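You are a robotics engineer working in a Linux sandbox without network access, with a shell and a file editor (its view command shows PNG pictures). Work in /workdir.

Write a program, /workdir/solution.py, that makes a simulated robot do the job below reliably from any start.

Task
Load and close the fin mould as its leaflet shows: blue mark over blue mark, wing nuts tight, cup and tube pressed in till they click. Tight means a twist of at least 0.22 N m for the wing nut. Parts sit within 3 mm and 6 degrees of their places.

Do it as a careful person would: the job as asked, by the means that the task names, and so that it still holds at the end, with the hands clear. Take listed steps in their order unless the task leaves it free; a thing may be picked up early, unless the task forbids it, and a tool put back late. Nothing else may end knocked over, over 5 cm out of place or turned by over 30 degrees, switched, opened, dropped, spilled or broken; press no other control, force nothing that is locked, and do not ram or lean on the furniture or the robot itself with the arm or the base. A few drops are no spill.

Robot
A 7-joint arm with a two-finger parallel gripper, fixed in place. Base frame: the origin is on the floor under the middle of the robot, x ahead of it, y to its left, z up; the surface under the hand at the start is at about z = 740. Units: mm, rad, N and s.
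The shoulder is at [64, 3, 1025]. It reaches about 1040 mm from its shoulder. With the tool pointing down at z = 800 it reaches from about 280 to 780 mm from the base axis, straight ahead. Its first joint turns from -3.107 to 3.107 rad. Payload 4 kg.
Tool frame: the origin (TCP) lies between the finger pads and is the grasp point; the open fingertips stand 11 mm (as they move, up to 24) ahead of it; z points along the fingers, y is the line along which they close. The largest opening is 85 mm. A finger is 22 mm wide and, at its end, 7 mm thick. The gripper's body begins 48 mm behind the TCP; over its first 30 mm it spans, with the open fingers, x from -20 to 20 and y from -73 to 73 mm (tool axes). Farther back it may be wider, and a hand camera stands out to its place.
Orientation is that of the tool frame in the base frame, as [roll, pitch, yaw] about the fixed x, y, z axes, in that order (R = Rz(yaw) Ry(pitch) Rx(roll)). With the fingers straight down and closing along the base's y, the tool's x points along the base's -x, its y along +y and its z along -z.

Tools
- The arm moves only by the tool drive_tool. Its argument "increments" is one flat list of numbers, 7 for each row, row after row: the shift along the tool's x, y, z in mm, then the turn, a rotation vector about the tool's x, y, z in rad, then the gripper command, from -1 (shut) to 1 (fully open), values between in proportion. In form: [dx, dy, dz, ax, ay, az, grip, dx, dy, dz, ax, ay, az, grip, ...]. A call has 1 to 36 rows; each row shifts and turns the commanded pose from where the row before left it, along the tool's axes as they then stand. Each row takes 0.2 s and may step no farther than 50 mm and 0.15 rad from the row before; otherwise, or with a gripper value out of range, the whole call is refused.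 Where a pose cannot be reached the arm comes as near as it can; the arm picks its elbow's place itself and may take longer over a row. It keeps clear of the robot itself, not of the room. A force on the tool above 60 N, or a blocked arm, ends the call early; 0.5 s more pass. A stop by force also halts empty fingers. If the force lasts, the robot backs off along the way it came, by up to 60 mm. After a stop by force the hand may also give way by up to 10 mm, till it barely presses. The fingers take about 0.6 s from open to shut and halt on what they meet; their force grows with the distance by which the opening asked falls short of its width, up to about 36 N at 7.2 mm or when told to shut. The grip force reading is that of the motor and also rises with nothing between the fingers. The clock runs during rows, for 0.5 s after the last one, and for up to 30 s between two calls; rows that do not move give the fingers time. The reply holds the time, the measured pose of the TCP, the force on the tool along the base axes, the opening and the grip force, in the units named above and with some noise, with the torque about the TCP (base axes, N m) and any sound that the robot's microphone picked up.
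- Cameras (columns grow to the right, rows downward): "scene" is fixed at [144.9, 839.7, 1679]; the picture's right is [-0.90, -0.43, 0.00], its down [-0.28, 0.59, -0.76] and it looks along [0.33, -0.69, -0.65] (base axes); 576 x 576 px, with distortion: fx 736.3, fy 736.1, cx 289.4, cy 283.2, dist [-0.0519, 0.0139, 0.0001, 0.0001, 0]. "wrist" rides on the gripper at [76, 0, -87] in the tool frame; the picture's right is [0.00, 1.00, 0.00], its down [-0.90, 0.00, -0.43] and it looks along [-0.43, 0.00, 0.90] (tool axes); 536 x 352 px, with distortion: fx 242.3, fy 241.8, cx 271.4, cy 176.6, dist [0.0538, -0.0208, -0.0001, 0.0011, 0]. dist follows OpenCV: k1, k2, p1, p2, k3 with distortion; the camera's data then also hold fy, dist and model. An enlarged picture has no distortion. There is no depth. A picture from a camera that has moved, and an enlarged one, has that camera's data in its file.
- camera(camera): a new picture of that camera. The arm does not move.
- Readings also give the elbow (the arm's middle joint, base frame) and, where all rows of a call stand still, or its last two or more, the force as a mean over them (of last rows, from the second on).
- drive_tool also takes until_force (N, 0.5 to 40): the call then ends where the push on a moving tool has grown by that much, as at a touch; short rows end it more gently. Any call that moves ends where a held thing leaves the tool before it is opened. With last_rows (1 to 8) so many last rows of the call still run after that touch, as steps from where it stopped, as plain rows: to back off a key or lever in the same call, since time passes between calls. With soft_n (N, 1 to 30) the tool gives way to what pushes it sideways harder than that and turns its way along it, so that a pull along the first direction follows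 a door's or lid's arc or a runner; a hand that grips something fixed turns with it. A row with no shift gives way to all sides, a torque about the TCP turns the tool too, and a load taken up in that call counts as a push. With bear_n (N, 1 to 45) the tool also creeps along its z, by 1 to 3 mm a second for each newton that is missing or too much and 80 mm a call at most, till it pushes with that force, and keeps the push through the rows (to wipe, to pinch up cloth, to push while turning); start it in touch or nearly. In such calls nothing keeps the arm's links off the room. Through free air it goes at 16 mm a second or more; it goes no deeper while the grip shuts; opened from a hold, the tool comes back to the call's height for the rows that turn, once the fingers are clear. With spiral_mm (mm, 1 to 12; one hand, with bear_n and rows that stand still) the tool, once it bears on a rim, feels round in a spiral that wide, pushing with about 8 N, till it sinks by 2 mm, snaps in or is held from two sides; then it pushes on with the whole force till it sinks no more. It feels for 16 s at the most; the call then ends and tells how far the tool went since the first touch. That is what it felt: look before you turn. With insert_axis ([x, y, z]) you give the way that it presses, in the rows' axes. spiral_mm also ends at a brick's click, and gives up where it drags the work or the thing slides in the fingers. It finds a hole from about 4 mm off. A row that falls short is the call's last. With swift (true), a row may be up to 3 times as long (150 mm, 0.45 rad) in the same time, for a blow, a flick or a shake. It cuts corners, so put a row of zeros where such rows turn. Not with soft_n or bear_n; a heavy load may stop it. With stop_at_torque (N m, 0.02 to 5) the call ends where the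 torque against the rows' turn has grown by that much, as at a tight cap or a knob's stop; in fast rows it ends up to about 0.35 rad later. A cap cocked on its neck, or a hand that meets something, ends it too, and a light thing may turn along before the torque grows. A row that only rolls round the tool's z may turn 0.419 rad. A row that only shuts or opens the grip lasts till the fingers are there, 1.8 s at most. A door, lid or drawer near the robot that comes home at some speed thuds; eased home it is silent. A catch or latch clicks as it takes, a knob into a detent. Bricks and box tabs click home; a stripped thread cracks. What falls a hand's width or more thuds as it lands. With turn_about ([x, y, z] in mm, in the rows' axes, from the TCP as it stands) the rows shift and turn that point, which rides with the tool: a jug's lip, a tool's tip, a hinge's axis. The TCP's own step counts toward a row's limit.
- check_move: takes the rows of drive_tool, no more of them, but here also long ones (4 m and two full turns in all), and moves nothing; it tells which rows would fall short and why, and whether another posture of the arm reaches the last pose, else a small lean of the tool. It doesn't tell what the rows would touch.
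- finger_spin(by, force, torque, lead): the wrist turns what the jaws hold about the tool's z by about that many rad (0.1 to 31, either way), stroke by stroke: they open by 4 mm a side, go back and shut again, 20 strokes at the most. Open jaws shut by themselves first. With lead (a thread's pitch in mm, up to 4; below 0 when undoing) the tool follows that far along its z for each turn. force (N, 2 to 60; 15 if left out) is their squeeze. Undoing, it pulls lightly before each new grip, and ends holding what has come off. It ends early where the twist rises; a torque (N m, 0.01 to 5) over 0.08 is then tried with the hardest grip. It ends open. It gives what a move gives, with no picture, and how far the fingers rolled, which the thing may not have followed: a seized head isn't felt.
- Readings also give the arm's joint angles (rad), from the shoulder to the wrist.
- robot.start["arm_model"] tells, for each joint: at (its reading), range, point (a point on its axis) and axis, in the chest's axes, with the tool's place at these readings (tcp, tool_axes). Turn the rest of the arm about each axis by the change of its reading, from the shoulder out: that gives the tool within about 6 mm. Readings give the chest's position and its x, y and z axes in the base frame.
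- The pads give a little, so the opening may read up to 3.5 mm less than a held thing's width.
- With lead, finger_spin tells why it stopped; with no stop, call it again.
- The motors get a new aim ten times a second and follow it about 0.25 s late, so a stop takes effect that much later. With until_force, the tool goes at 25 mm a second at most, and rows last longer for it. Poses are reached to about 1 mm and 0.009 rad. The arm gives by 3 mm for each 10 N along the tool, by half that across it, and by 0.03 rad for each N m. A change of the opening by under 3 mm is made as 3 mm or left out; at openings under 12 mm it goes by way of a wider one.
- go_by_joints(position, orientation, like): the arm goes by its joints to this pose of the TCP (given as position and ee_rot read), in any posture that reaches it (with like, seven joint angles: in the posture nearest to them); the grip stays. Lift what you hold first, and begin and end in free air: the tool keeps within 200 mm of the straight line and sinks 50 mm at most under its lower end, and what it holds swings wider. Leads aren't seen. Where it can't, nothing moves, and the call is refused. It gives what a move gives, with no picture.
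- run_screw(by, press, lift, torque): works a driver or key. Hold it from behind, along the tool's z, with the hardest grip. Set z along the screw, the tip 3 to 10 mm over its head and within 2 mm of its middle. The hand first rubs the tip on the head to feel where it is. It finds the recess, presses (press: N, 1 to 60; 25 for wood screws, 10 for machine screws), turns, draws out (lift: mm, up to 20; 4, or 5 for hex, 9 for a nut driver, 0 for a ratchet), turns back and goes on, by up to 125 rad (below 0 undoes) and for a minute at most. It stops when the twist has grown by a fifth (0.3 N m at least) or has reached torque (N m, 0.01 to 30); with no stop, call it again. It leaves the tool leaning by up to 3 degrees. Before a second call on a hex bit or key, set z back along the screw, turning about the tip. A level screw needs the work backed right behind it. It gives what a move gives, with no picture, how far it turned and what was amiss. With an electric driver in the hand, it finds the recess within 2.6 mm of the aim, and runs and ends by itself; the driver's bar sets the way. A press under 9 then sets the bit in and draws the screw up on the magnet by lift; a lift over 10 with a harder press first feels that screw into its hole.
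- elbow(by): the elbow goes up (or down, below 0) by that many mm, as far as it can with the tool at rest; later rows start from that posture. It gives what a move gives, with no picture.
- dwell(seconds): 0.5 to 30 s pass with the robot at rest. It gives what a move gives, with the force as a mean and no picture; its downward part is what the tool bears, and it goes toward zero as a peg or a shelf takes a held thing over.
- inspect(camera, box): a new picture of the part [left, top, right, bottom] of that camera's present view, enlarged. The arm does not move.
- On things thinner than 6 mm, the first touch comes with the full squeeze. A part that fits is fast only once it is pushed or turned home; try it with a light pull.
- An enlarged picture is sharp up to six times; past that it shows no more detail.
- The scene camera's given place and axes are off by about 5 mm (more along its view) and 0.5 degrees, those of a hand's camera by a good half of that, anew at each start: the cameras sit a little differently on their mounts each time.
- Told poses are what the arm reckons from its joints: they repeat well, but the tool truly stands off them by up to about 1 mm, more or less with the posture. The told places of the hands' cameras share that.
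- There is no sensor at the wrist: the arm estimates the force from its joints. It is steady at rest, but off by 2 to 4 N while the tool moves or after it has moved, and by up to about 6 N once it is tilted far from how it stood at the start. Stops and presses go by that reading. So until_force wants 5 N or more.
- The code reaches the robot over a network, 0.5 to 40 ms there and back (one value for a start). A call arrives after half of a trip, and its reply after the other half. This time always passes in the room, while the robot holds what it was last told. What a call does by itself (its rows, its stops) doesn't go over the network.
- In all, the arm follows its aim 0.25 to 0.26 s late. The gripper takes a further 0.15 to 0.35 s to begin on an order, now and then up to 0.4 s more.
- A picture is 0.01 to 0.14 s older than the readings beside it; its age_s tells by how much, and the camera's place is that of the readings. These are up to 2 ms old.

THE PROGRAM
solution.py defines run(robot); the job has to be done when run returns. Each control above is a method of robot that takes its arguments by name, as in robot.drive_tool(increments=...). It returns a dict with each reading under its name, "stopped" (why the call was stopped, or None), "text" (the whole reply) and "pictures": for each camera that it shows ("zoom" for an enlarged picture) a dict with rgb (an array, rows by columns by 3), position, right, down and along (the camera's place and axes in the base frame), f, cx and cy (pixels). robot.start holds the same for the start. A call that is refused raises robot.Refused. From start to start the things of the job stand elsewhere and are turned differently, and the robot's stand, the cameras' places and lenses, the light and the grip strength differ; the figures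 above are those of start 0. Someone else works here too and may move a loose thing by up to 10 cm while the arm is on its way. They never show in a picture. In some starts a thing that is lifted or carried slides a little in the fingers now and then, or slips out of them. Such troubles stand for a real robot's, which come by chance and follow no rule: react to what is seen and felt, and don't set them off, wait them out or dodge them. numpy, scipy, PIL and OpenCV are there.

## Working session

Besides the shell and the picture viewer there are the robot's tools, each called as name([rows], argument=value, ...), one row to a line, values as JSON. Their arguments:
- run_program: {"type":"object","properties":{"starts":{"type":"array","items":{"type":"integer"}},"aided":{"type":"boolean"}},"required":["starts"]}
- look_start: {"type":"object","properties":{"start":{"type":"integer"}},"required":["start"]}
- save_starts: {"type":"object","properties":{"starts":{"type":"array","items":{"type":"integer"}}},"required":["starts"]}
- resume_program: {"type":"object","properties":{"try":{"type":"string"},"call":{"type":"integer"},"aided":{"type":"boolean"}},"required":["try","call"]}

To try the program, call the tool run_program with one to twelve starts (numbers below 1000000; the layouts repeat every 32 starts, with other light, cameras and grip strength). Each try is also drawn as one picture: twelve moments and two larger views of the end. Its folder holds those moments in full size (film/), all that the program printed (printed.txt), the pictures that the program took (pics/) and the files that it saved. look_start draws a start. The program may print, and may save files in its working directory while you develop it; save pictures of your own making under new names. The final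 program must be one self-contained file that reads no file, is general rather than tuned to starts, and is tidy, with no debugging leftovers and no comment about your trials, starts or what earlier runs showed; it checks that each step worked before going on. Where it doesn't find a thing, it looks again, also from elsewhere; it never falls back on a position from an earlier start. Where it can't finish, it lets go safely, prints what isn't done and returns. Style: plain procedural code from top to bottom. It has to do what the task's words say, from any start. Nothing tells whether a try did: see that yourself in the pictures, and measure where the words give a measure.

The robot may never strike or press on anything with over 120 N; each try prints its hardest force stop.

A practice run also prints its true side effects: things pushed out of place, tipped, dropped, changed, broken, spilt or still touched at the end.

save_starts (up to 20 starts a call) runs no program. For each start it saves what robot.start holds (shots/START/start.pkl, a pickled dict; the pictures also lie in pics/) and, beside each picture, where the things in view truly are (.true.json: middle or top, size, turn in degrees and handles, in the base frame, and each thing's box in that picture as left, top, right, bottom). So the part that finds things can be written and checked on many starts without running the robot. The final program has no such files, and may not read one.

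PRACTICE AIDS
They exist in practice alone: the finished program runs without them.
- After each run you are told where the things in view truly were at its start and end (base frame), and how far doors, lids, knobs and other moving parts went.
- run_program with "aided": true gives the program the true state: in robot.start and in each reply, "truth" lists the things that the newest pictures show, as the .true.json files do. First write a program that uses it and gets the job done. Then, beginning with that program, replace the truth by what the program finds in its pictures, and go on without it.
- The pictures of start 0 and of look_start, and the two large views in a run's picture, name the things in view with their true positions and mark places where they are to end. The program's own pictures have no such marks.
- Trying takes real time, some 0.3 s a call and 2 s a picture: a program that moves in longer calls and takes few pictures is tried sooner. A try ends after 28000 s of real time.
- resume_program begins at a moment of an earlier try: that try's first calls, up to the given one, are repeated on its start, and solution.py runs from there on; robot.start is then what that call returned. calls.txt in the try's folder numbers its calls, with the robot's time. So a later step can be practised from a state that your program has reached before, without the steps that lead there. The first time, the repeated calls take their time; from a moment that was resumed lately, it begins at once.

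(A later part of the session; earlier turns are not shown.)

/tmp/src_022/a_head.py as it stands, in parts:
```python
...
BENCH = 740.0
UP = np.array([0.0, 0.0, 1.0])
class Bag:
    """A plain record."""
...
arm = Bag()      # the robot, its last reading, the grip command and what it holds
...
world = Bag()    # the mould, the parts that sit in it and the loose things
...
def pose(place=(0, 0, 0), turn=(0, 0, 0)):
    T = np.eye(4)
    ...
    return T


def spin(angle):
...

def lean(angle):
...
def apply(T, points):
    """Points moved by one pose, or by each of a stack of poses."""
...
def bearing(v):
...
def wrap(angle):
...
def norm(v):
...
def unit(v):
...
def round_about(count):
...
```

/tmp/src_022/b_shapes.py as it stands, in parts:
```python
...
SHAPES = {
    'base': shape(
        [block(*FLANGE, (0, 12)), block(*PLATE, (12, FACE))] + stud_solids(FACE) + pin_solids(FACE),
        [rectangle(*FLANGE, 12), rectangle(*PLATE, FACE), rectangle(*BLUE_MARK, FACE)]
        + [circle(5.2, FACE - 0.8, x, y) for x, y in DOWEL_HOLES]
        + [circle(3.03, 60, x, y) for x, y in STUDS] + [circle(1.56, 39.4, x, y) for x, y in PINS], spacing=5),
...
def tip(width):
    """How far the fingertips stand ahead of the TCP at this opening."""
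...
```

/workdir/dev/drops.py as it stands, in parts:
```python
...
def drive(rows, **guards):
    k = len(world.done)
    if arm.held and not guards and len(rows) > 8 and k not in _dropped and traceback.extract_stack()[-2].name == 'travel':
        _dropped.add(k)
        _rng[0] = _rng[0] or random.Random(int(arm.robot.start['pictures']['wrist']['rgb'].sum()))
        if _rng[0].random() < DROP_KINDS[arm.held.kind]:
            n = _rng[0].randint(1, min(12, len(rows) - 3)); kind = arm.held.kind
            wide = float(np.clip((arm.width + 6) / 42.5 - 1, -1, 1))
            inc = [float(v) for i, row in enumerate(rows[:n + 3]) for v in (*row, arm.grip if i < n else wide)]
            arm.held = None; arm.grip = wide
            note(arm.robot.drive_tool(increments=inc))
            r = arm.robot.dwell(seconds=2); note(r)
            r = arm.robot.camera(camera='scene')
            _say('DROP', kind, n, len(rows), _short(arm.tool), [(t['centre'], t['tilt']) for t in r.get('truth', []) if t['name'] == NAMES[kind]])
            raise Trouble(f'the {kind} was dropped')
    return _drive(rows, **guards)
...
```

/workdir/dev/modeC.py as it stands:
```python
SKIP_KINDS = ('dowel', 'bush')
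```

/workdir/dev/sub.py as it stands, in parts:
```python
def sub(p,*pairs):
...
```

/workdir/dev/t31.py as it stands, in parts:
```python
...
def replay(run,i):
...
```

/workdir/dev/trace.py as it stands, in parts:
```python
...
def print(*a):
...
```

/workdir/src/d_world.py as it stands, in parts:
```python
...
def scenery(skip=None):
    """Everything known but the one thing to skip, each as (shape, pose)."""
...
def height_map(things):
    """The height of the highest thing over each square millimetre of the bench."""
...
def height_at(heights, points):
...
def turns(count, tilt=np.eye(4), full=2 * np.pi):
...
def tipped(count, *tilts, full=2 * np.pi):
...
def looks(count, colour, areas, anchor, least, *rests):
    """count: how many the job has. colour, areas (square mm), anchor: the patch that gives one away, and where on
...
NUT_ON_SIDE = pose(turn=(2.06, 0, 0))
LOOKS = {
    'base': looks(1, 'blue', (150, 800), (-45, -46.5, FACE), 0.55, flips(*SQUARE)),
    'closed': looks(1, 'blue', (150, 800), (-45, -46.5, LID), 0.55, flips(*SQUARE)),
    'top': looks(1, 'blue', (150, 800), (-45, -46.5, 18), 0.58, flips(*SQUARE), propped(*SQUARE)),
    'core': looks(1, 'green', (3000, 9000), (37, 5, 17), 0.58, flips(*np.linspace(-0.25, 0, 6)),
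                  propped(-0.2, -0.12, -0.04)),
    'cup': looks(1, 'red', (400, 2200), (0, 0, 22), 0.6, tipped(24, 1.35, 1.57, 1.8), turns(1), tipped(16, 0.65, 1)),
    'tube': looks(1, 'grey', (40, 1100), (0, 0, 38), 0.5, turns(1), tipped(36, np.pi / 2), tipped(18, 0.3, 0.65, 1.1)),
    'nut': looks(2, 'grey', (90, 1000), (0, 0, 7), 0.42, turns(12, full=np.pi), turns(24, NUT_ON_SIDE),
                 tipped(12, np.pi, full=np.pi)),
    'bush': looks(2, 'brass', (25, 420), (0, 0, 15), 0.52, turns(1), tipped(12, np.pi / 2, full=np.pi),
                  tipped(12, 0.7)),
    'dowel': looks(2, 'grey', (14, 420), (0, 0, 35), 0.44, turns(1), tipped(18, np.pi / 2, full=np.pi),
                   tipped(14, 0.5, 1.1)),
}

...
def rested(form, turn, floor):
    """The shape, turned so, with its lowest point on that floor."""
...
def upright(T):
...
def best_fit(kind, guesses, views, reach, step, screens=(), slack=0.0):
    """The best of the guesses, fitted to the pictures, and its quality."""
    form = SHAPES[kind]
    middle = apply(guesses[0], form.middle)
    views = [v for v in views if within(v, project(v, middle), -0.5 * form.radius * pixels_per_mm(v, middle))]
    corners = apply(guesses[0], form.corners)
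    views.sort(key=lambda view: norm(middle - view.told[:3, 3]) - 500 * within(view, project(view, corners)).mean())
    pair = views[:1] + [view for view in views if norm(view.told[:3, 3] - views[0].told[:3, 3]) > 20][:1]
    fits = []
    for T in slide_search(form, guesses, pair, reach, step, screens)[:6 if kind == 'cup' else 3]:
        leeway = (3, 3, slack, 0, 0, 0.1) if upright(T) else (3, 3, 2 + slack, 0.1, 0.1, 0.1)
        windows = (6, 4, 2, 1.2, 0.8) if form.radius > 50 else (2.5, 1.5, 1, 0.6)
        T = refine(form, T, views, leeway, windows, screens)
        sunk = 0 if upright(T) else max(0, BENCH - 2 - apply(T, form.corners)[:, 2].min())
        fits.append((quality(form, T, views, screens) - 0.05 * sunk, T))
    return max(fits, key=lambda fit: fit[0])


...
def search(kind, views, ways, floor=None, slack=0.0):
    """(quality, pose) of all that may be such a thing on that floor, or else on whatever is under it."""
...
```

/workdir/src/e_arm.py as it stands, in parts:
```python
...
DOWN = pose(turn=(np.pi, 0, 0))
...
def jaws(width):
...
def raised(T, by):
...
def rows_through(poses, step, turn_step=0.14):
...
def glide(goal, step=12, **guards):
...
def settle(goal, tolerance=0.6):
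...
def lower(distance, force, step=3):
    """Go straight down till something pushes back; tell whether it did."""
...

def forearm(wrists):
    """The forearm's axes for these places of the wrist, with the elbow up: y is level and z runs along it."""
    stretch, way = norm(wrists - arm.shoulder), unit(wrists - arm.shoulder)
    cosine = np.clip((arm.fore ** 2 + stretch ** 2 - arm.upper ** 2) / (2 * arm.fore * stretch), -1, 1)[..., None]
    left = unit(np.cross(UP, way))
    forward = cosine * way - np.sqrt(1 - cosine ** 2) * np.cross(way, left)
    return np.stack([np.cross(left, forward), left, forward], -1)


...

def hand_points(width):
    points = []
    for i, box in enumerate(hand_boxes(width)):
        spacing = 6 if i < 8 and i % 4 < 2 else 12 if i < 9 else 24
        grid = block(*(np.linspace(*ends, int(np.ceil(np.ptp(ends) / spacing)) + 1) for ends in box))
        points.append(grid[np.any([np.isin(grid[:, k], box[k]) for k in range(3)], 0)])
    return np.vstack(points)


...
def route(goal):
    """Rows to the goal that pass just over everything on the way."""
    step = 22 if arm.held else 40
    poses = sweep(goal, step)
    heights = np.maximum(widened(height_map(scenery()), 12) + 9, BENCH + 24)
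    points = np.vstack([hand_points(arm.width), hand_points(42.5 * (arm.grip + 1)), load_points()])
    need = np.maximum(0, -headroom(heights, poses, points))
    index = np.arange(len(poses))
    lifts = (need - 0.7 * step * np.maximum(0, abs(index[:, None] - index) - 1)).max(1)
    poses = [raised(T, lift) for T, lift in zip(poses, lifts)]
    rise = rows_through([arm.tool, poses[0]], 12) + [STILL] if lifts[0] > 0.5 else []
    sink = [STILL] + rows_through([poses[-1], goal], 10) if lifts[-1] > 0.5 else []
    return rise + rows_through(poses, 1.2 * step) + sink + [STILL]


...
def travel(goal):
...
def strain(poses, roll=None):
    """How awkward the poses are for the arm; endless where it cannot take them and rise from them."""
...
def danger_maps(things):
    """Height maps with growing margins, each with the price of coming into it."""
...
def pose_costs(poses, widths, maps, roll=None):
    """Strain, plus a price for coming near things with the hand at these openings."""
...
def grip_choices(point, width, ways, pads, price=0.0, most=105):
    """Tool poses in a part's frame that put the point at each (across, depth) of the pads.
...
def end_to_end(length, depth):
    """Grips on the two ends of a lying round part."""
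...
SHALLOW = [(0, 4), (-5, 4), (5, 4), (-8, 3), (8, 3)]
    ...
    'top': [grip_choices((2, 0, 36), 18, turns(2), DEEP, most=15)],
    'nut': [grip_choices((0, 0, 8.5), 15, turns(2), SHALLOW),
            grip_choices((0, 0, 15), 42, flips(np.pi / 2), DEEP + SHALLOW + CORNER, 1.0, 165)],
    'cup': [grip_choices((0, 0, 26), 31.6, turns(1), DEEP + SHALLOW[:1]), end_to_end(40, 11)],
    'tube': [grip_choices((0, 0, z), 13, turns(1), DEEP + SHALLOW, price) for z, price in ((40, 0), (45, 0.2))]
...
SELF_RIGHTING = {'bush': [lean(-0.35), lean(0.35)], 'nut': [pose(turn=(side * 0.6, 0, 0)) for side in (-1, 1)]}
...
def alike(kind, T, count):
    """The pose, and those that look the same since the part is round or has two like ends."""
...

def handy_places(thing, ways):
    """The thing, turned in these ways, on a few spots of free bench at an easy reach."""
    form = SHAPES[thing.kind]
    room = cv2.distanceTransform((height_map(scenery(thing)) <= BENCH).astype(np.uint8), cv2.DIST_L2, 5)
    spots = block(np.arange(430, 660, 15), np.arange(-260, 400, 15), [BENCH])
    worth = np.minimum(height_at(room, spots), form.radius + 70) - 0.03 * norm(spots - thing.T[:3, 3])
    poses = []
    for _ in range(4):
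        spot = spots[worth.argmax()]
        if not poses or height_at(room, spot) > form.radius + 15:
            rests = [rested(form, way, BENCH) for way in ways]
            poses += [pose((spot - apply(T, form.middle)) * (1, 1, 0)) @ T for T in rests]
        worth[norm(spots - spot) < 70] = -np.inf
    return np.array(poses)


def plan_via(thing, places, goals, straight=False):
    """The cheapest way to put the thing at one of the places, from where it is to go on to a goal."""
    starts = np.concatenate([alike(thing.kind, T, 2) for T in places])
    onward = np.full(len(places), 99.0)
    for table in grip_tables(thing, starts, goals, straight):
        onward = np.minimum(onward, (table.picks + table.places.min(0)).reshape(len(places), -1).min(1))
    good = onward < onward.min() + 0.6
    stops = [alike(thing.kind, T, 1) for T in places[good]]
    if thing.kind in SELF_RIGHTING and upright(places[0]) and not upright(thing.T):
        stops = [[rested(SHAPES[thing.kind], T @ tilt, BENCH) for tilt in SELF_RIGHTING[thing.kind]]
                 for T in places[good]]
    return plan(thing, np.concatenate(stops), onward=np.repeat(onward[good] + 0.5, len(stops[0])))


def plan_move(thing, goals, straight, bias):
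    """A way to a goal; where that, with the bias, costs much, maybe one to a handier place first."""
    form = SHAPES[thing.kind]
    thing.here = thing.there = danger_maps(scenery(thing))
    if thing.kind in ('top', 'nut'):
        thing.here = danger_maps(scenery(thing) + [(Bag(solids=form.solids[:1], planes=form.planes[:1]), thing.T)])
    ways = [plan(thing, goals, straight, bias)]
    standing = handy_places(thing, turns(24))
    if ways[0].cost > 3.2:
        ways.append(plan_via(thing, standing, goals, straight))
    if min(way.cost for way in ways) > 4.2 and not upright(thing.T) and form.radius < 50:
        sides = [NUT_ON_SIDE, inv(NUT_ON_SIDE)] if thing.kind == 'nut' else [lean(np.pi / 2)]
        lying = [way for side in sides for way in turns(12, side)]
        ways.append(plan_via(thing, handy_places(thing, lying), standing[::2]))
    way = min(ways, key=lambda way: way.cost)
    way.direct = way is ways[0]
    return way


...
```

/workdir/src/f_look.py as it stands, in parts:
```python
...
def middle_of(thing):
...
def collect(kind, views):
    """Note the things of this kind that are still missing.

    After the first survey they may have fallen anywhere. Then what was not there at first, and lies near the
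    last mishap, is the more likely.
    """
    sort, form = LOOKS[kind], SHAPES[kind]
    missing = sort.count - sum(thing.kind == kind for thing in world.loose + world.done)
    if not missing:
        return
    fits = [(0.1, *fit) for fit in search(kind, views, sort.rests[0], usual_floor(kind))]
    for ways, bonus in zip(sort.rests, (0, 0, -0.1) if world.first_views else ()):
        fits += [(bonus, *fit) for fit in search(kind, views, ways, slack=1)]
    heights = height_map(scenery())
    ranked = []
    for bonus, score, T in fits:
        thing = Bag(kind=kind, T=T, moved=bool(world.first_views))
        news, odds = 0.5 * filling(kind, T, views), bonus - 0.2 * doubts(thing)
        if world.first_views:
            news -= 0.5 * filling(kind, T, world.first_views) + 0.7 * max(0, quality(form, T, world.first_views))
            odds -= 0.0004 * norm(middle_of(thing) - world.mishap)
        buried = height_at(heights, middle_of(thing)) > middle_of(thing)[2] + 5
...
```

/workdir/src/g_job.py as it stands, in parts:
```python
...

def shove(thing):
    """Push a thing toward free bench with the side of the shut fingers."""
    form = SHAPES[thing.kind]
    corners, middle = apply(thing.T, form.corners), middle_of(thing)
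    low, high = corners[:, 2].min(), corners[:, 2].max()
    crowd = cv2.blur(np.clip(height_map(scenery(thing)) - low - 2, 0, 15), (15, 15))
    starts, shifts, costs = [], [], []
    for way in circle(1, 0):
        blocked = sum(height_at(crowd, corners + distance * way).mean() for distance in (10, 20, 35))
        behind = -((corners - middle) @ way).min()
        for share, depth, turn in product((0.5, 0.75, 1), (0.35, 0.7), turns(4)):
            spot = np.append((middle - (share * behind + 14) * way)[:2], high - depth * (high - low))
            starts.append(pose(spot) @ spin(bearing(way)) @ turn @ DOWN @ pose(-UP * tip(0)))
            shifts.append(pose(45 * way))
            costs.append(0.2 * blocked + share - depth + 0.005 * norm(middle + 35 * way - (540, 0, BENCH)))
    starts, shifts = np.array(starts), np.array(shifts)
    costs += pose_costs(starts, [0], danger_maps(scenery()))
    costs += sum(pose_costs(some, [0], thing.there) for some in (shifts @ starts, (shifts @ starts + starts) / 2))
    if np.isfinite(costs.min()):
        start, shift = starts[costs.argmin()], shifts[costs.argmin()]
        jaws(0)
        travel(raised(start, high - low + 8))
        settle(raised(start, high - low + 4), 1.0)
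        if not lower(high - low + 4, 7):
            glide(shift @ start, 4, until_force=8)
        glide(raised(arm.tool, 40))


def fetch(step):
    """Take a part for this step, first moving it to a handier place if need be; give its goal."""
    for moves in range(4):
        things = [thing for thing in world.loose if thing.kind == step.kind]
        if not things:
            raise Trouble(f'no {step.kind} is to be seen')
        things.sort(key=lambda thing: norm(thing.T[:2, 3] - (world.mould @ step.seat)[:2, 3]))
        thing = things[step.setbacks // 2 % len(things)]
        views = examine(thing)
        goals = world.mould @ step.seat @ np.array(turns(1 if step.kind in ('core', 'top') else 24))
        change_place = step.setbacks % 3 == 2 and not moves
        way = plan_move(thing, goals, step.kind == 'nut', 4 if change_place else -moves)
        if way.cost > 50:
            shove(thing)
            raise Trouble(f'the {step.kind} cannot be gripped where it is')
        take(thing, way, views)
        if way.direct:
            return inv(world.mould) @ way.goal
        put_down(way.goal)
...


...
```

```bash
cd /workdir && cat > /tmp/e2.py <<'EOF'
exec(open('/workdir/dev/sub.py').read())
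s=open('/workdir/src/e_arm.py').read()
a=s.index('def forearm(wrists):'); b=s.index('def hand_points(width):')
s=s[:a]+'''def corner(a, b, opposite):
    """The angle between the sides a and b of a triangle."""
    return np.arccos(np.clip((a ** 2 + b ** 2 - opposite ** 2) / (2 * a * b), -1, 1))


def posture(poses):
    """With the elbow up: the wrist's distance from the shoulder, and its angles.

    The hand is turned to a side round the forearm, bent off the forearm's line, and rolled round its own.
    """
    line = apply(poses, (0, 0, -arm.hand)) - arm.shoulder
    stretch, left = norm(line), unit(np.cross(UP, line))
    dip = corner(arm.fore, stretch, arm.upper)[..., None]
    forearm = np.cos(dip) * unit(line) - np.sin(dip) * np.cross(unit(line), left)
    R = np.stack([np.cross(left, forearm), left, forearm], -2) @ poses[..., :3, :3]
    return Bag(stretch=stretch, side=bearing(R[..., 2]), bend=np.arccos(np.clip(R[..., 2, 2], -1, 1)),
               roll=bearing(R[..., 2, :]))


def pose_with(place, side, bend, roll):
    """The tool pose at this place that has the elbow up and the wrist at these angles."""
    hand = pose(UP * arm.fore) @ spin(side) @ lean(bend) @ spin(np.pi - roll) @ pose(UP * arm.hand)
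    (x, y, z), line = hand[:3, 3], place - arm.shoulder
    out = np.sqrt(max(1, norm(line[:2]) ** 2 - y ** 2))
    pitch = np.arctan2(out, line[2]) + corner(np.hypot(x, z), np.hypot(out, line[2]), arm.upper) - np.arctan2(x, z)
    T = spin(bearing(line) - np.arctan2(y, out)) @ lean(pitch) @ hand
    T[:3, 3] = place
    return T


def sweep(goal, step):
    """Poses straight to the goal. The wrist's angles change evenly, which keeps them off their stops."""
    start, end = (np.array([*T[:3, 3], posture(T).side, posture(T).bend, posture(T).roll]) for T in (arm.tool, goal))
    rolled = arm.reply['joint angles'][6]
    end[5] = start[5] + wrap(rolled + end[5] - start[5]) - rolled
    change = end - start
    count = int(max(norm(change[:3]) / step, norm(change[3:5]) / 0.09, abs(change[5]) / 0.13)) + 2
    return np.array([pose_with(state[:3], *state[3:]) for state in np.linspace(start, end, count)])


'''+s[b:]
open('/workdir/src/e_arm.py','w').write(s)
sub('e_arm.py',
('step = 22 if arm.held else 40','step = 16 if arm.held else 40'),
('''def plan_via(thing, places, goals, straight=False):
''','''def releases(thing, T):
    """The poses in which the thing may be let go so that it comes to rest at T."""
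    if thing.kind in SELF_RIGHTING and upright(T) and not upright(thing.T):
        return np.array([rested(SHAPES[thing.kind], T @ tilt, BENCH) for tilt in SELF_RIGHTING[thing.kind]])
    return alike(thing.kind, T, 1)


def plan_via(thing, places, goals, straight=False):
'''),
('''    stops = [alike(thing.kind, T, 1) for T in places[good]]
    if thing.kind in SELF_RIGHTING and upright(places[0]) and not upright(thing.T):
        stops = [[rested(SHAPES[thing.kind], T @ tilt, BENCH) for tilt in SELF_RIGHTING[thing.kind]]
                 for T in places[good]]
''','''    stops = [releases(thing, T) for T in places[good]]
'''),
('''        ways.append(plan_via(thing, handy_places(thing, lying), standing[::2]))
''','''        stands = np.concatenate([releases(thing, T) for T in standing[::2]])
        ways.append(plan_via(thing, handy_places(thing, lying), stands))
'''))
sub('d_world.py',
('''    'cup': looks(1, 'red', (400, 2200), (0, 0, 22), 0.6, tipped(24, 1.35, 1.57, 1.8), turns(1), tipped(16, 0.65, 1)),
    'tube': looks(1, 'grey', (40, 1100), (0, 0, 38), 0.5, turns(1), tipped(36, np.pi / 2), tipped(18, 0.3, 0.65, 1.1)),
    'nut': looks(2, 'grey', (90, 1000), (0, 0, 7), 0.42, turns(12, full=np.pi), turns(24, NUT_ON_SIDE),
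                 tipped(12, np.pi, full=np.pi)),
''','''    'cup': looks(1, 'red', (400, 2200), (0, 0, 22), 0.6, tipped(24, 1.35, 1.57, 1.8), turns(1), tipped(1, np.pi),
                 tipped(16, 0.65, 1, 2.4)),
    'tube': looks(1, 'grey', (40, 1100), (0, 0, 38), 0.5, turns(1), tipped(36, np.pi / 2), tipped(1, np.pi),
                  tipped(18, 0.3, 0.65, 1.1, 2.05)),
    'nut': looks(2, 'grey', (90, 1000), (0, 0, 7), 0.42, turns(12, full=np.pi), turns(24, NUT_ON_SIDE),
                 tipped(18, 0.82) + tipped(9, np.pi, full=np.pi),
                 [turn @ pose(turn=(tilt, 0, 0)) for turn in turns(16) for tilt in (0.5, 1.1, 1.6, 2.6)]),
'''),
('''    'bush': looks(2, 'brass', (25, 420), (0, 0, 15), 0.52, turns(1), tipped(12, np.pi / 2, full=np.pi),
                  tipped(12, 0.7)),
    'dowel': looks(2, 'grey', (14, 420), (0, 0, 35), 0.44, turns(1), tipped(18, np.pi / 2, full=np.pi),
                   tipped(14, 0.5, 1.1)),
''','''    'bush': looks(2, 'brass', (25, 420), (0, 0, 15), 0.52, turns(1), tipped(12, np.pi / 2, full=np.pi),
                  tipped(12, 0.7)),
    'dowel': looks(2, 'grey', (14, 420), (0, 0, 35), 0.44, turns(1), tipped(18, np.pi / 2, full=np.pi),
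                   tipped(14, 0.5, 1.1)),
'''),
('''        sunk = 0 if upright(T) else max(0, BENCH - 2 - apply(T, form.corners)[:, 2].min())
''','''        sunk = max(0, BENCH - 2 - apply(T, form.corners)[:, 2].min()) if world.first_views or not upright(T) else 0
'''))
sub('f_look.py',
('''    for ways, bonus in zip(sort.rests, (0, 0, -0.1) if world.first_views else ()):
        fits += [(bonus, *fit) for fit in search(kind, views, ways, slack=1)]
''','''    for ways in sort.rests if world.first_views else ():
        leaning = ways is sort.rests[-1] and form.radius < 50
        fits += [(-0.1 * leaning, *fit) for fit in search(kind, views, ways, slack=1)]
'''))
s=open('/workdir/src/g_job.py').read()
a=s.index('def shove(thing):'); b=s.index('def fetch(step):')
s=s[:a]+'''def shove(thing):
    """Push a thing toward free bench with the shut fingers."""
    corners, middle = apply(thing.T, SHAPES[thing.kind].corners), middle_of(thing)
    low, high = corners[:, 2].min(), corners[:, 2].max()
    room = room_map(thing, low + 2)
    hands = [turn @ DOWN @ lean(tilt) @ pose(-UP * tip(0)) for turn in turns(4) for tilt in (0, -0.35, 0.35)]
    starts, shifts, costs = [], [], []
    for angle in round_about(24):
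        way = spin(angle)[:3, 0]
        gain = sum(np.minimum(height_at(room, corners + distance * way), 30).mean() for distance in (12, 35))
        behind = -((corners - middle) @ way).min()
        for share, aside, depth, hand in product((0.5, 1), (0, -9, 9), (0.35, 0.7), hands):
            spot = (-share * behind - 14, aside, high - depth * (high - low))
            starts.append(pose(middle * (1, 1, 0)) @ spin(angle) @ pose(spot) @ hand)
            shifts.append(pose(45 * way))
            costs.append(0.03 * abs(aside) - depth - 0.15 * gain + 0.05 * max(0, 400 - middle[0] - 35 * way[0]))
    starts, shifts = np.array(starts), np.array(shifts)
    costs += pose_costs(starts, [0], danger_maps(scenery()))
    costs += sum(pose_costs(some, [0], thing.there) for some in (shifts @ starts, (shifts @ starts + starts) / 2)) / 4
    if np.isfinite(costs.min()):
        start, shift = starts[costs.argmin()], shifts[costs.argmin()]
        jaws(0)
        travel(raised(start, high - low + 8))
        settle(raised(start, high - low + 4), 1.0)
        if not lower(high - low + 4, 7):
            glide(shift @ start, 4, until_force=8)
        glide(raised(arm.tool, 40))


'''+s[b:]
open('/workdir/src/g_job.py','w').write(s)
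sub('e_arm.py',
('''def handy_places(thing, ways):''','''def room_map(thing, z):
    """How far it is from each spot to the nearest other thing that stands higher than z."""
    return cv2.distanceTransform((height_map(scenery(thing)) <= z).astype(np.uint8), cv2.DIST_L2, 5)


def handy_places(thing, ways):'''),
('''    room = cv2.distanceTransform((height_map(scenery(thing)) <= BENCH).astype(np.uint8), cv2.DIST_L2, 5)
''','''    room = room_map(thing, BENCH)
'''))
EOF
python3 /tmp/e2.py; ./build.sh; cat > /tmp/t.py <<'EOF'
import sys; A=sys.argv; sys.argv=A[:1]
exec(open('/workdir/dev/t31.py').read())
rng=np.random.default_rng(0); P=[]
while len(P)<400:
    T=pose((rng.uniform(380,760),rng.uniform(-350,350),rng.uniform(765,840)))@spin(rng.uniform(0,7))@DOWN@lean(rng.choice([0,.78,-.78,1.0,-1.0]))
    if strain(T)<3: P.append(T)
err=[off for T in P for off in [abs(pose_with(T[:3,3],posture(T).side,posture(T).bend,posture(T).roll)-T).max()]]; print('err',max(err))
out=[]
for A_,B in zip(P,P[1:]):
    arm.tool=A_; arm.reply={'joint angles':[0]*6+[float(posture(A_).roll)]}
    S_=sweep(B,16); p=posture(S_); tilt=np.degrees(np.arccos(-S_[:,2,2]))
    out.append((p.stretch.min(),p.stretch.max(),tilt.max()-max(tilt[0],tilt[-1]),tilt.max(),len(S_),len(rows_through(S_,19)),max(tilt[0],tilt[-1])))
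out=np.array(out); print(np.percentile(out,[0,1,10,50,90,99,100],axis=0).round(1)); print(np.percentile(out[out[:,6]<1],[0,50,90,100],axis=0).round(1))
EOF
python3 /tmp/t.py
```

```text
1623 solution.py
err 1.2268221699818663e-15
[[246.9 265.4   0.    0.    8.    7.    0. ]
 [260.8 392.4   0.    0.2  10.    9.    0. ]
 [343.2 506.7   0.    3.6  15.   15.    0. ]
 [474.3 615.4   0.   57.3  24.   26.   57.3]
 [615.7 697.4   4.4  59.2  38.   46.   57.3]
 [678.6 718.4  17.   74.3  46.   67.1  57.3]
 [700.  722.3  30.6  87.9  52.   78.   57.3]]
[[367.1 448.5   0.    0.    8.    7.    0. ]
 [485.8 645.1   1.8   1.8  22.5  23.5   0. ]
 [626.1 694.9   4.4   4.4  33.   42.3   0. ]
 [673.7 712.1   7.2   7.2  39.   72.    0. ]]
```

```bash
cd /workdir && grep -n "survey()" runs/023_start14/trace.txt | cut -c1-40; (timeout 280 python3 dev/t31.py 023_start16 3 > /tmp/a.txt 2>&1 &); timeout 280 python3 dev/t31.py 023_start14 5; sleep 20; cat /tmp/a.txt; sed -i 's/way=rng.choice(np.array(LOOKS\[kind\].rests\[kind!=.cup.\]))/way=rng.choice(np.array(LOOKS[kind].rests[int(A[4]) if len(A)>4 else kind!="cup"]))/' dev/t36.py
```

```text
3:  51.7 survey() -> None top[477.2,357.
20: 122.0 survey() -> None top[476.2,357
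48: 220.8 survey() -> None cup[588.9,-27
77: 323.1 survey() -> None cup[588.5,-27
112: 603.4 survey() -> None cup[588.6,-2
148: 872.9 survey() -> None tube[604.9,-
186:1020.6 survey() -> None block[604.2,
195:1079.2 survey() -> None block[604.5,
204:1138.3 survey() -> None block[604.8,
213:1197.7 survey() -> None block[604.4,
023_start14 5 new: cup[478,-235,783 h-116 z-89 t179][ 478. -236.  763.] dowel[462,-360,742 h39 z57 t21][ 465. -354.  758.] lost: [] 23s
```

```bash
cd /workdir && (timeout 500 python3 dev/t36.py nut 12 1 > /tmp/p1.txt 2>&1; timeout 200 python3 dev/t36.py nut 8 2 2 >> /tmp/p1.txt 2>&1) & cd /workdir; timeout 250 python3 dev/t36.py cup 4 1 2; timeout 250 python3 dev/t36.py tube 3 1 2; wait; cat /tmp/p1.txt
```

```text
start4  [565,270,780 h-53 z177 t179] NOWAY 9s
start5  [578,-283,780 h-13 z-125 t180] NOWAY 11s
start6  [428,-58,780 h87 z165 t180] NOWAY 9s
start7  [726,135,780 h-25 z-48 t180] NOWAY 6s
start4  [565,270,790 h-53 z177 t179] NOWAY 23s
start5  [578,-283,790 h-13 z-125 t180] NOWAY 24s
start6  [428,-58,790 h87 z165 t180] NOWAY 20s
start4  [719,-222,752 h162 z72 t118] | c7.8 w42 tilt 2>2 via | c6.4 w42 tilt -43>41 via | c-0.6 w15 tilt 0>-0 done 12s
start5  [490,170,752 h109 z19 t118] | c6.5 w42 tilt -36>48 via | c0.4 w15 tilt 0>0 done 4s
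start6  [490,-10,752 h-98 z172 t117] | c7.9 w42 tilt -11>-9 via | c6.5 w42 tilt -43>41 via | c-0.5 w15 tilt 0>-0 done 11s
start7  [609,157,752 h-154 z116 t118] | c8.5 w42 tilt 2>2 via | c6.4 w42 tilt -43>41 via | c-0.5 w15 tilt 0>-0 done 7s
start8  [557,-0,751 h136 z46 t118] | c6.6 w42 tilt -28>56 via | c0.5 w15 tilt 0>0 done 4s
start10 [456,-257,752 h-127 z143 t118] | c7.0 w42 tilt -9>-9 via | c6.3 w42 tilt -43>41 via | c-0.6 w15 tilt 0>-0 done 6s
start4  [644,209,752 h-34 z-123 t118] | c6.7 w42 tilt -2>-2 via | c6.3 w42 tilt -43>41 via | c-0.5 w15 tilt 0>-0 done 7s
start5  [585,-279,752 h47 z-43 t118] | c7.1 w42 tilt 2>2 via | c6.8 w42 tilt -43>41 via | c-0.3 w15 tilt 0>0 done 6s
start6  [407,203,752 h-31 z-121 t118] | c8.2 w42 tilt -28>56 via | c0.4 w15 tilt 0>-0 done 3s
start7  [469,-40,751 h38 z-52 t118] | c6.5 w42 tilt -28>56 via | c0.4 w15 tilt 0>-0 done 3s
start8  [599,191,752 h63 z-27 t118] | c6.7 w42 tilt 2>2 via | c6.5 w42 tilt -43>41 via | c-0.3 w15 tilt 0>0 done 6s
start10 [601,205,751 h-84 z-173 t117] NOWAY 3s
start4  [392,-137,749 h16 z16 t47] | c4.4 w15 tilt -47>-0 done 7s
start5  [523,-195,749 h105 z104 t47] | c4.6 w15 tilt -47>0 done 6s
start6  [629,-228,748 h-82 z-83 t47] NOWAY 4s
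start7  [707,63,749 h139 z139 t47] | c4.6 w15 tilt -47>-0 done 6s
start8  [537,241,748 h-18 z-20 t47] NOWAY 5s
start10 [436,-186,748 h-42 z-42 t47] | c4.7 w15 tilt -47>-0 done 5s
start4  [720,143,749 h106 z106 t47] | c4.4 w15 tilt -47>-0 done 5s
start5  [397,-115,748 h-107 z-107 t47] | c4.3 w15 tilt -47>0 done 5s
```

```bash
cd /workdir && cat /tmp/a.txt; cat > /tmp/e3.py <<'EOF'
exec(open('/workdir/dev/sub.py').read())
sub('e_arm.py',("DEEP + SHALLOW[:1]), end_to_end(40, 11)]","DEEP + SHALLOW[:1], most=150), end_to_end(40, 11)]"),
("grip_choices((0, 0, 8.5), 15, turns(2), SHALLOW),","grip_choices((0, 0, 8.5), 15, turns(2), SHALLOW),"))
sub('d_world.py',("tipped(36, np.pi / 2), tipped(1, np.pi),\n                  tipped(18, 0.3, 0.65, 1.1, 2.05)),","tipped(36, np.pi / 2),\n                  tipped(18, 0.3, 0.65, 1.1, 2.05)),"))
EOF
python3 /tmp/e3.py; ./build.sh; timeout 250 python3 dev/t36.py cup 4 1 2 & cd /workdir; cat > /tmp/t.py <<'EOF'
import sys; A=sys.argv; sys.argv=A[:1]
exec(open('/workdir/dev/t31.py').read())
_c=collect
def collect(kind,views):
    if LOOKS[kind].count > sum(t.kind==kind for t in world.loose+world.done): _c(kind,views)
replay('023_start16',3)
EOF
python3 /tmp/t.py; wait
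```

```text
023_start16 3 new: nut[705,-16,749 h90 z90 t51][705.  -8. 755.] dowel[706,16,748 h-80 z-74 t87][711.  -2. 749.] dowel[704,11,753 h-139 z-142 t25][698.   6. 770.] dowel[711,7,740 h-140 z-140 t26][705.   2. 756.] dowel[388,410,742 h48 z39 t30][395. 416. 758.] lost: [] 73s
1623 solution.py
start4  [565,270,780 h-53 z177 t179] | c5.1 w31.6 tilt -45>45 via | c1.5 w31.6 tilt -45>45 done 6s
start5  [578,-283,780 h-13 z-125 t180] | c5.3 w31.6 tilt -45>45 via | c1.5 w31.6 tilt -45>45 done 7s
start6  [428,-58,780 h87 z165 t180] | c5.6 w31.6 tilt -45>45 via | c2.5 w31.6 tilt 45>-45 done 6s
start7  [726,135,780 h-25 z-48 t180] | c5.2 w31.6 tilt -45>45 via | c1.7 w31.6 tilt -45>45 done 6s
023_start16 3 new: nut[705,-16,749 h90 z90 t51][705.  -8. 755.] lost: [] 32s
```

```bash
cd /workdir && sed -i 's/    if not missing:/    if missing < 1:/' src/f_look.py && sed -i 's/n = _rng\[0\].randint(1, min(12, len(rows) - 3))/n = _rng[0].randint(1, min(20, len(rows) - 3))/' dev/drops.py && rm -rf runs/019* runs/020*/scans.pkl.bak; du -sh runs; df -h /workdir | tail -1; ./build.sh dev/trace.py dev/collect.py dev/drops.py dev/modeC.py
```

```text
9.0G	runs
/dev/vda        252G   11G   71G  13% /
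1773 solution.py
```

run_program(starts=[4,5,8,10,13,17], aided=true)

```text
start 4: the program ran to its end; ended at 1070 s after 854 calls; force stops 0; side effects: none; picture: runs/024_start4/film.png
truly, at the start (base frame, mm): fin mould middle [473.0, 95.0, 770.0], turned 101.0 degrees; steel dowel middle [620.0, 238.0, 758.0], turned 83.0 degrees; steel dowel middle [521.0, -141.0, 758.0], turned 174.0 degrees; brass bush middle [629.0, 144.0, 749.0], turned -111.0 degrees; brass bush middle [466.0, -65.0, 749.0], turned 64.0 degrees; green fin core middle [456.0, -245.0, 749.0], turned -15.0 degrees; mould top middle [556.0, 408.0, 764.0], turned -78.0 degrees; wing nut middle [579.0, -216.0, 751.0], turned -158.0 degrees; wing nut middle [632.0, 92.0, 751.0], turned -146.0 degrees; red pouring cup middle [636.0, -5.0, 755.0], turned 102.0 degrees; white vent tube middle [655.0, -148.0, 775.0], turned -90.0 degrees; drilled block middle [655.0, -130.0, 749.0], turned -90.0 degrees; zinc anode middle [465.0, -330.0, 748.0], turned -10.0 degrees; black cleat middle [585.0, -330.0, 748.0], turned 5.0 degrees
truly, at the end (base frame, mm): fin mould middle [473.0, 94.0, 770.0], turned 100.0 degrees; steel dowel middle [620.0, 238.0, 758.0], turned 83.0 degrees; brass bush middle [629.0, 144.0, 749.0], turned -111.0 degrees; mould top middle [473.0, 94.0, 798.0], turned 100.0 degrees; wing nut middle [520.0, 12.0, 804.0], turned -89.0 degrees; wing nut middle [497.0, 3.0, 803.0], turned -93.0 degrees; red pouring cup middle [490.0, 46.0, 804.0], turned 156.0 degrees; white vent tube middle [451.0, 143.0, 809.0], turned -30.0 degrees; drilled block middle [655.0, -130.0, 749.0], turned -90.0 degrees
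truly, parts that move: brown mailer left inner wall turns from 90 (shut) to 0 (open) degrees: 0 at the start, 0 to 0 on the way, 0 at the end; brown mailer left wall top turns from 90 (shut) to 0 (open) degrees: 0 at the start, 0 to 0 on the way, 0 at the end; brown mailer left outer wall turns from 90 (shut) to 0 (open) degrees: -0 at the start, -0 to -0 on the way, -0 at the end; brown mailer left back ear turns from 90 (shut) to 0 (open) degrees: 0 at the start, 0 to 0 on the way, 0 at the end; brown mailer left front ear turns from 90 (shut) to 0 (open) degrees: -0 at the start, -0 to -0 on the way, -0 at the end; brown mailer front wall turns from 90 (shut) to 0 (open) degrees: 0 at the start, 0 to 0 on the way, 0 at the end
86 At the core: the core was dropped
174 At the top: the top was dropped
279 At the nut: the nut was dropped
544 At the nut: the nut was dropped
623 At the nut: no nut is to be seen
688 At the nut: no nut is to be seen
745 At the nut: no nut is to be seen
808 GIVING UP ON nut
836 At the cup: the cup was dropped
959 At the tube: the tube was dropped
1070 The mould is loaded and closed.

start 5: the program ran to its end; ended at 1230 s after 920 calls; force stops 0; side effects: none; picture: runs/024_start5/film.png
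truly, at the start (base frame, mm): fin mould middle [660.0, 60.0, 770.0], turned -97.0 degrees; steel dowel middle [755.0, -208.0, 758.0], turned 117.0 degrees; steel dowel middle [533.0, -110.0, 758.0], turned 119.0 degrees; brass bush middle [540.0, -167.0, 749.0], turned -140.0 degrees; brass bush middle [583.0, -293.0, 749.0], turned -124.0 degrees; green fin core middle [358.0, -283.0, 749.0], turned -103.0 degrees; mould top middle [443.0, 172.0, 764.0], turned 118.0 degrees; wing nut middle [522.0, 3.0, 751.0], turned 137.0 degrees; wing nut middle [522.0, -260.0, 751.0], turned 104.0 degrees; red pouring cup middle [441.0, -277.0, 755.0], turned -145.0 degrees; white vent tube middle [659.0, -253.0, 775.0], turned -87.0 degrees; drilled block middle [658.0, -235.0, 749.0], turned -87.0 degrees; zinc anode middle [465.0, -430.0, 748.0], turned -10.0 degrees
truly, at the end (base frame, mm): fin mould middle [660.0, 61.0, 770.0], turned -97.0 degrees; steel dowel middle [755.0, -208.0, 758.0], turned 117.0 degrees; steel dowel middle [533.0, -110.0, 758.0], turned 119.0 degrees; brass bush middle [540.0, -167.0, 749.0], turned -140.0 degrees; brass bush middle [583.0, -293.0, 749.0], turned -124.0 degrees; green fin core middle [658.0, 61.0, 774.0], turned -97.0 degrees; mould top middle [660.0, 63.0, 798.0], turned -97.0 degrees; wing nut middle [664.0, 156.0, 803.0], turned -82.0 degrees; wing nut middle [640.0, -31.0, 803.0], turned -100.0 degrees; red pouring cup middle [658.0, 113.0, 804.0], turned 154.0 degrees; white vent tube middle [666.0, 9.0, 809.0], turned -12.0 degrees; fin mould leaflet middle [912.0, -1.0, 873.0], turned -89.0 degrees; drilled block middle [658.0, -235.0, 749.0], turned -87.0 degrees
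truly, parts that move: brown mailer left inner wall turns from 90 (shut) to 0 (open) degrees: 0 at the start, 0 to 0 on the way, 0 at the end; brown mailer left wall top turns from 90 (shut) to 0 (open) degrees: 0 at the start, 0 to 0 on the way, 0 at the end; brown mailer left outer wall turns from 90 (shut) to 0 (open) degrees: -0 at the start, -0 to -0 on the way, -0 at the end
78 At the core: the core was dropped
176 At the top: the top was dropped
285 At the nut: the nut was dropped
575 At the nut: the nut was dropped
661 At the nut: the nut has turned in the fingers
982 At the cup: the cup was dropped
1117 At the tube: the tube was dropped
1230 The mould is loaded and closed.

start 8: the program ran to its end; ended at 1177 s after 907 calls; force stops 0; side effects: none; picture: runs/024_start8/film.png
truly, at the start (base frame, mm): fin mould middle [427.0, 157.0, 770.0], turned -86.0 degrees; steel dowel middle [635.0, 97.0, 758.0], turned -102.0 degrees; steel dowel middle [700.0, -59.0, 758.0], turned -169.0 degrees; brass bush middle [700.0, -251.0, 749.0], turned 77.0 degrees; brass bush middle [646.0, 148.0, 749.0], turned 24.0 degrees; green fin core middle [513.0, -59.0, 749.0], turned -82.0 degrees; mould top middle [683.0, 291.0, 764.0], turned -97.0 degrees; wing nut middle [464.0, -254.0, 751.0], turned 121.0 degrees; wing nut middle [598.0, 111.0, 751.0], turned -93.0 degrees; red pouring cup middle [679.0, 48.0, 755.0], turned 177.0 degrees; white vent tube middle [629.0, -184.0, 775.0], turned -85.0 degrees
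truly, at the end (base frame, mm): fin mould middle [426.0, 157.0, 770.0], turned -87.0 degrees; steel dowel middle [635.0, 97.0, 758.0], turned -102.0 degrees; steel dowel middle [700.0, -59.0, 758.0], turned -169.0 degrees; brass bush middle [700.0, -251.0, 749.0], turned 77.0 degrees; brass bush middle [646.0, 147.0, 749.0], turned 24.0 degrees; green fin core middle [425.0, 157.0, 774.0], turned -87.0 degrees; mould top middle [425.0, 157.0, 798.0], turned -87.0 degrees; wing nut middle [423.0, 63.0, 803.0], turned -89.0 degrees; wing nut middle [412.0, 251.0, 803.0], turned -59.0 degrees; red pouring cup middle [415.0, 207.0, 804.0], turned -160.0 degrees; white vent tube middle [441.0, 106.0, 809.0], turned -146.0 degrees; drilled block middle [628.0, -166.0, 749.0], turned -85.0 degrees
truly, parts that move: brown mailer left inner wall turns from 90 (shut) to 0 (open) degrees: 0 at the start, 0 to 0 on the way, 0 at the end; brown mailer left wall top turns from 90 (shut) to 0 (open) degrees: 0 at the start, 0 to 0 on the way, 0 at the end; brown mailer left outer wall turns from 90 (shut) to 0 (open) degrees: -0 at the start, -0 to -0 on the way, -0 at the end; brown mailer left back ear turns from 90 (shut) to 0 (open) degrees: 0 at the start, 0 to 0 on the way, 0 at the end; brown mailer left front ear turns from 90 (shut) to 0 (open) degrees: -0 at the start, -0 to -0 on the way, -0 at the end
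71 At the core: the core was dropped
166 At the top: the top was dropped
281 At the nut: the nut was dropped
585 At the nut: the nut was dropped
870 At the cup: the cup was dropped
1019 At the tube: the tube was dropped
1177 The mould is loaded and closed.

start 10: the program ran to its end; ended at 531 s after 494 calls; force stops 0; side effects: none; picture: runs/024_start10/film.png
truly, at the start (base frame, mm): fin mould middle [539.0, 42.0, 770.0], turned 88.0 degrees; steel dowel middle [472.0, -195.0, 758.0], turned 52.0 degrees; steel dowel middle [406.0, -106.0, 758.0], turned 121.0 degrees; brass bush middle [413.0, -32.0, 749.0], turned 56.0 degrees; brass bush middle [503.0, -136.0, 749.0], turned 79.0 degrees; green fin core middle [400.0, 79.0, 749.0], turned -76.0 degrees; mould top middle [532.0, 301.0, 764.0], turned -30.0 degrees; wing nut middle [738.0, -54.0, 751.0], turned -44.0 degrees; wing nut middle [678.0, 150.0, 751.0], turned 134.0 degrees; red pouring cup middle [579.0, -122.0, 755.0], turned -67.0 degrees; white vent tube middle [668.0, -130.0, 775.0], turned -86.0 degrees
truly, at the end (base frame, mm): fin mould middle [539.0, 42.0, 770.0], turned 88.0 degrees; steel dowel middle [472.0, -195.0, 758.0], turned 52.0 degrees; steel dowel middle [406.0, -106.0, 758.0], turned 121.0 degrees; brass bush middle [413.0, -32.0, 749.0], turned 56.0 degrees; brass bush middle [503.0, -136.0, 749.0], turned 79.0 degrees; green fin core middle [540.0, 43.0, 774.0], turned 88.0 degrees; mould top middle [455.0, 207.0, 771.0], turned 31.0 degrees; wing nut middle [738.0, -54.0, 751.0], turned -44.0 degrees; wing nut middle [678.0, 150.0, 751.0], turned 134.0 degrees; red pouring cup middle [579.0, -122.0, 755.0], turned -67.0 degrees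; white vent tube middle [668.0, -130.0, 775.0], turned -86.0 degrees
truly, parts that move: brown mailer left inner wall turns from 90 (shut) to 0 (open) degrees: 0 at the start, 0 to 0 on the way, 0 at the end; brown mailer left wall top turns from 90 (shut) to 0 (open) degrees: 0 at the start, 0 to 0 on the way, 0 at the end; brown mailer left outer wall turns from 90 (shut) to 0 (open) degrees: -0 at the start, -0 to -0 on the way, -0 at the end; brown mailer left back ear turns from 90 (shut) to 0 (open) degrees: 0 at the start, 0 to 0 on the way, 0 at the end; brown mailer left front ear turns from 90 (shut) to 0 (open) degrees: -0 at the start, -0 to -0 on the way, -0 at the end
72 At the core: the core was dropped
131 At the core: the core is not where it was
185 At the core: the core is not where it was
296 At the top: the top was dropped
357 At the top: something is in the way of the fingers at the top
412 At the top: the top cannot be gripped where it is
485 At the top: the top cannot be gripped where it is
529 GIVING UP ON top
529 At the top: stop
531 Not done: top, nut, nut, cup, tube

start 13: the program ran to its end; ended at 1211 s after 874 calls; force stops 0; side effects: none; picture: runs/024_start13/film.png
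truly, at the start (base frame, mm): fin mould middle [520.0, 228.0, 770.0], turned -15.0 degrees; steel dowel middle [487.0, -69.0, 758.0], turned 88.0 degrees; steel dowel middle [559.0, -66.0, 758.0], turned 80.0 degrees; brass bush middle [708.0, -89.0, 749.0], turned -141.0 degrees; brass bush middle [751.0, -67.0, 749.0], turned 78.0 degrees; green fin core middle [362.0, -152.0, 749.0], turned 168.0 degrees; mould top middle [465.0, 452.0, 764.0], turned -23.0 degrees; wing nut middle [485.0, -167.0, 751.0], turned 44.0 degrees; wing nut middle [454.0, 76.0, 751.0], turned 98.0 degrees; red pouring cup middle [369.0, -64.0, 755.0], turned 63.0 degrees; white vent tube middle [606.0, -52.0, 775.0], turned -90.0 degrees; drilled block middle [606.0, -34.0, 749.0], turned -90.0 degrees
truly, at the end (base frame, mm): fin mould middle [520.0, 228.0, 770.0], turned -15.0 degrees; steel dowel middle [487.0, -69.0, 758.0], turned 88.0 degrees; steel dowel middle [559.0, -66.0, 758.0], turned 80.0 degrees; brass bush middle [708.0, -89.0, 749.0], turned -141.0 degrees; brass bush middle [751.0, -67.0, 749.0], turned 78.0 degrees; mould top middle [521.0, 228.0, 798.0], turned -15.0 degrees; wing nut middle [428.0, 245.0, 803.0], turned 125.0 degrees; wing nut middle [609.0, 196.0, 803.0], turned -72.0 degrees; red pouring cup middle [471.0, 233.0, 804.0], turned -40.0 degrees; white vent tube middle [575.0, 226.0, 809.0], turned -116.0 degrees; fin mould leaflet middle [797.0, 245.0, 873.0], turned -88.0 degrees; drilled block middle [606.0, -34.0, 749.0], turned -90.0 degrees
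truly, parts that move: brown mailer left inner wall turns from 90 (shut) to 0 (open) degrees: 0 at the start, 0 to 0 on the way, 0 at the end; brown mailer left wall top turns from 90 (shut) to 0 (open) degrees: 0 at the start, 0 to 0 on the way, 0 at the end; brown mailer left back ear turns from 90 (shut) to 0 (open) degrees: 0 at the start, 0 to 0 on the way, 0 at the end; brown mailer left lid wing turns from 90 (shut) to 0 (open) degrees: 0 at the start, 0 to 0 on the way, 0 at the end; brown mailer left outer wall turns from 90 (shut) to 0 (open) degrees: -0 at the start, -0 to -0 on the way, -0 at the end; brown mailer tuck flap turns from 90 (shut) to 0 (open) degrees: -0 at the start, -0 to -0 on the way, -0 at the end; brown mailer left front ear turns from 90 (shut) to 0 (open) degrees: -0 at the start, -0 to -0 on the way, -0 at the end
69 At the core: the core was dropped
223 At the top: the top was dropped
369 At the nut: the nut was dropped
686 At the nut: the nut was dropped
965 At the cup: the cup was dropped
1100 At the tube: the tube was dropped
1212 The mould is loaded and closed.

start 17: the program ran to its end; ended at 1193 s after 867 calls; force stops 0; side effects: none; picture: runs/024_start17/film.png
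truly, at the start (base frame, mm): fin mould middle [658.0, 129.0, 770.0], turned -176.0 degrees; steel dowel middle [789.0, -276.0, 758.0], turned -34.0 degrees; steel dowel middle [669.0, -20.0, 758.0], turned 13.0 degrees; brass bush middle [428.0, 98.0, 749.0], turned 108.0 degrees; brass bush middle [646.0, -283.0, 749.0], turned -101.0 degrees; green fin core middle [526.0, -182.0, 749.0], turned 44.0 degrees; mould top middle [678.0, 348.0, 764.0], turned -161.0 degrees; wing nut middle [521.0, -7.0, 751.0], turned 116.0 degrees; wing nut middle [564.0, -80.0, 751.0], turned -149.0 degrees; red pouring cup middle [803.0, -97.0, 755.0], turned 107.0 degrees; white vent tube middle [731.0, -182.0, 775.0], turned -94.0 degrees
truly, at the end (base frame, mm): fin mould middle [660.0, 130.0, 770.0], turned -176.0 degrees; steel dowel middle [789.0, -276.0, 758.0], turned -34.0 degrees; steel dowel middle [669.0, -20.0, 758.0], turned 13.0 degrees; brass bush middle [428.0, 98.0, 749.0], turned 108.0 degrees; brass bush middle [646.0, -283.0, 749.0], turned -101.0 degrees; mould top middle [660.0, 130.0, 798.0], turned -176.0 degrees; wing nut middle [753.0, 144.0, 803.0], turned -82.0 degrees; wing nut middle [565.0, 131.0, 803.0], turned 98.0 degrees; red pouring cup middle [709.0, 142.0, 804.0], turned -179.0 degrees; white vent tube middle [609.0, 114.0, 809.0], turned -125.0 degrees; drilled block middle [732.0, -164.0, 749.0], turned -94.0 degrees; fin mould leaflet middle [981.0, 34.0, 873.0], turned -90.0 degrees
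truly, parts that move: brown mailer left inner wall turns from 90 (shut) to 0 (open) degrees: 0 at the start, 0 to 0 on the way, 0 at the end; brown mailer left wall top turns from 90 (shut) to 0 (open) degrees: 0 at the start, 0 to 0 on the way, 0 at the end; brown mailer left outer wall turns from 90 (shut) to 0 (open) degrees: -0 at the start, -0 to -0 on the way, -0 at the end; brown mailer left front ear turns from 90 (shut) to 0 (open) degrees: -0 at the start, -0 to -0 on the way, -0 at the end; brown mailer left back ear turns from 90 (shut) to 0 (open) degrees: 0 at the start, 0 to 0 on the way, 0 at the end
71 At the core: the core was dropped
174 At the top: the top was dropped
274 At the nut: the nut was dropped
568 At the nut: the nut was dropped
863 At the cup: the cup was dropped
1038 At the tube: the tube was dropped
1193 The mould is loaded and closed.
```

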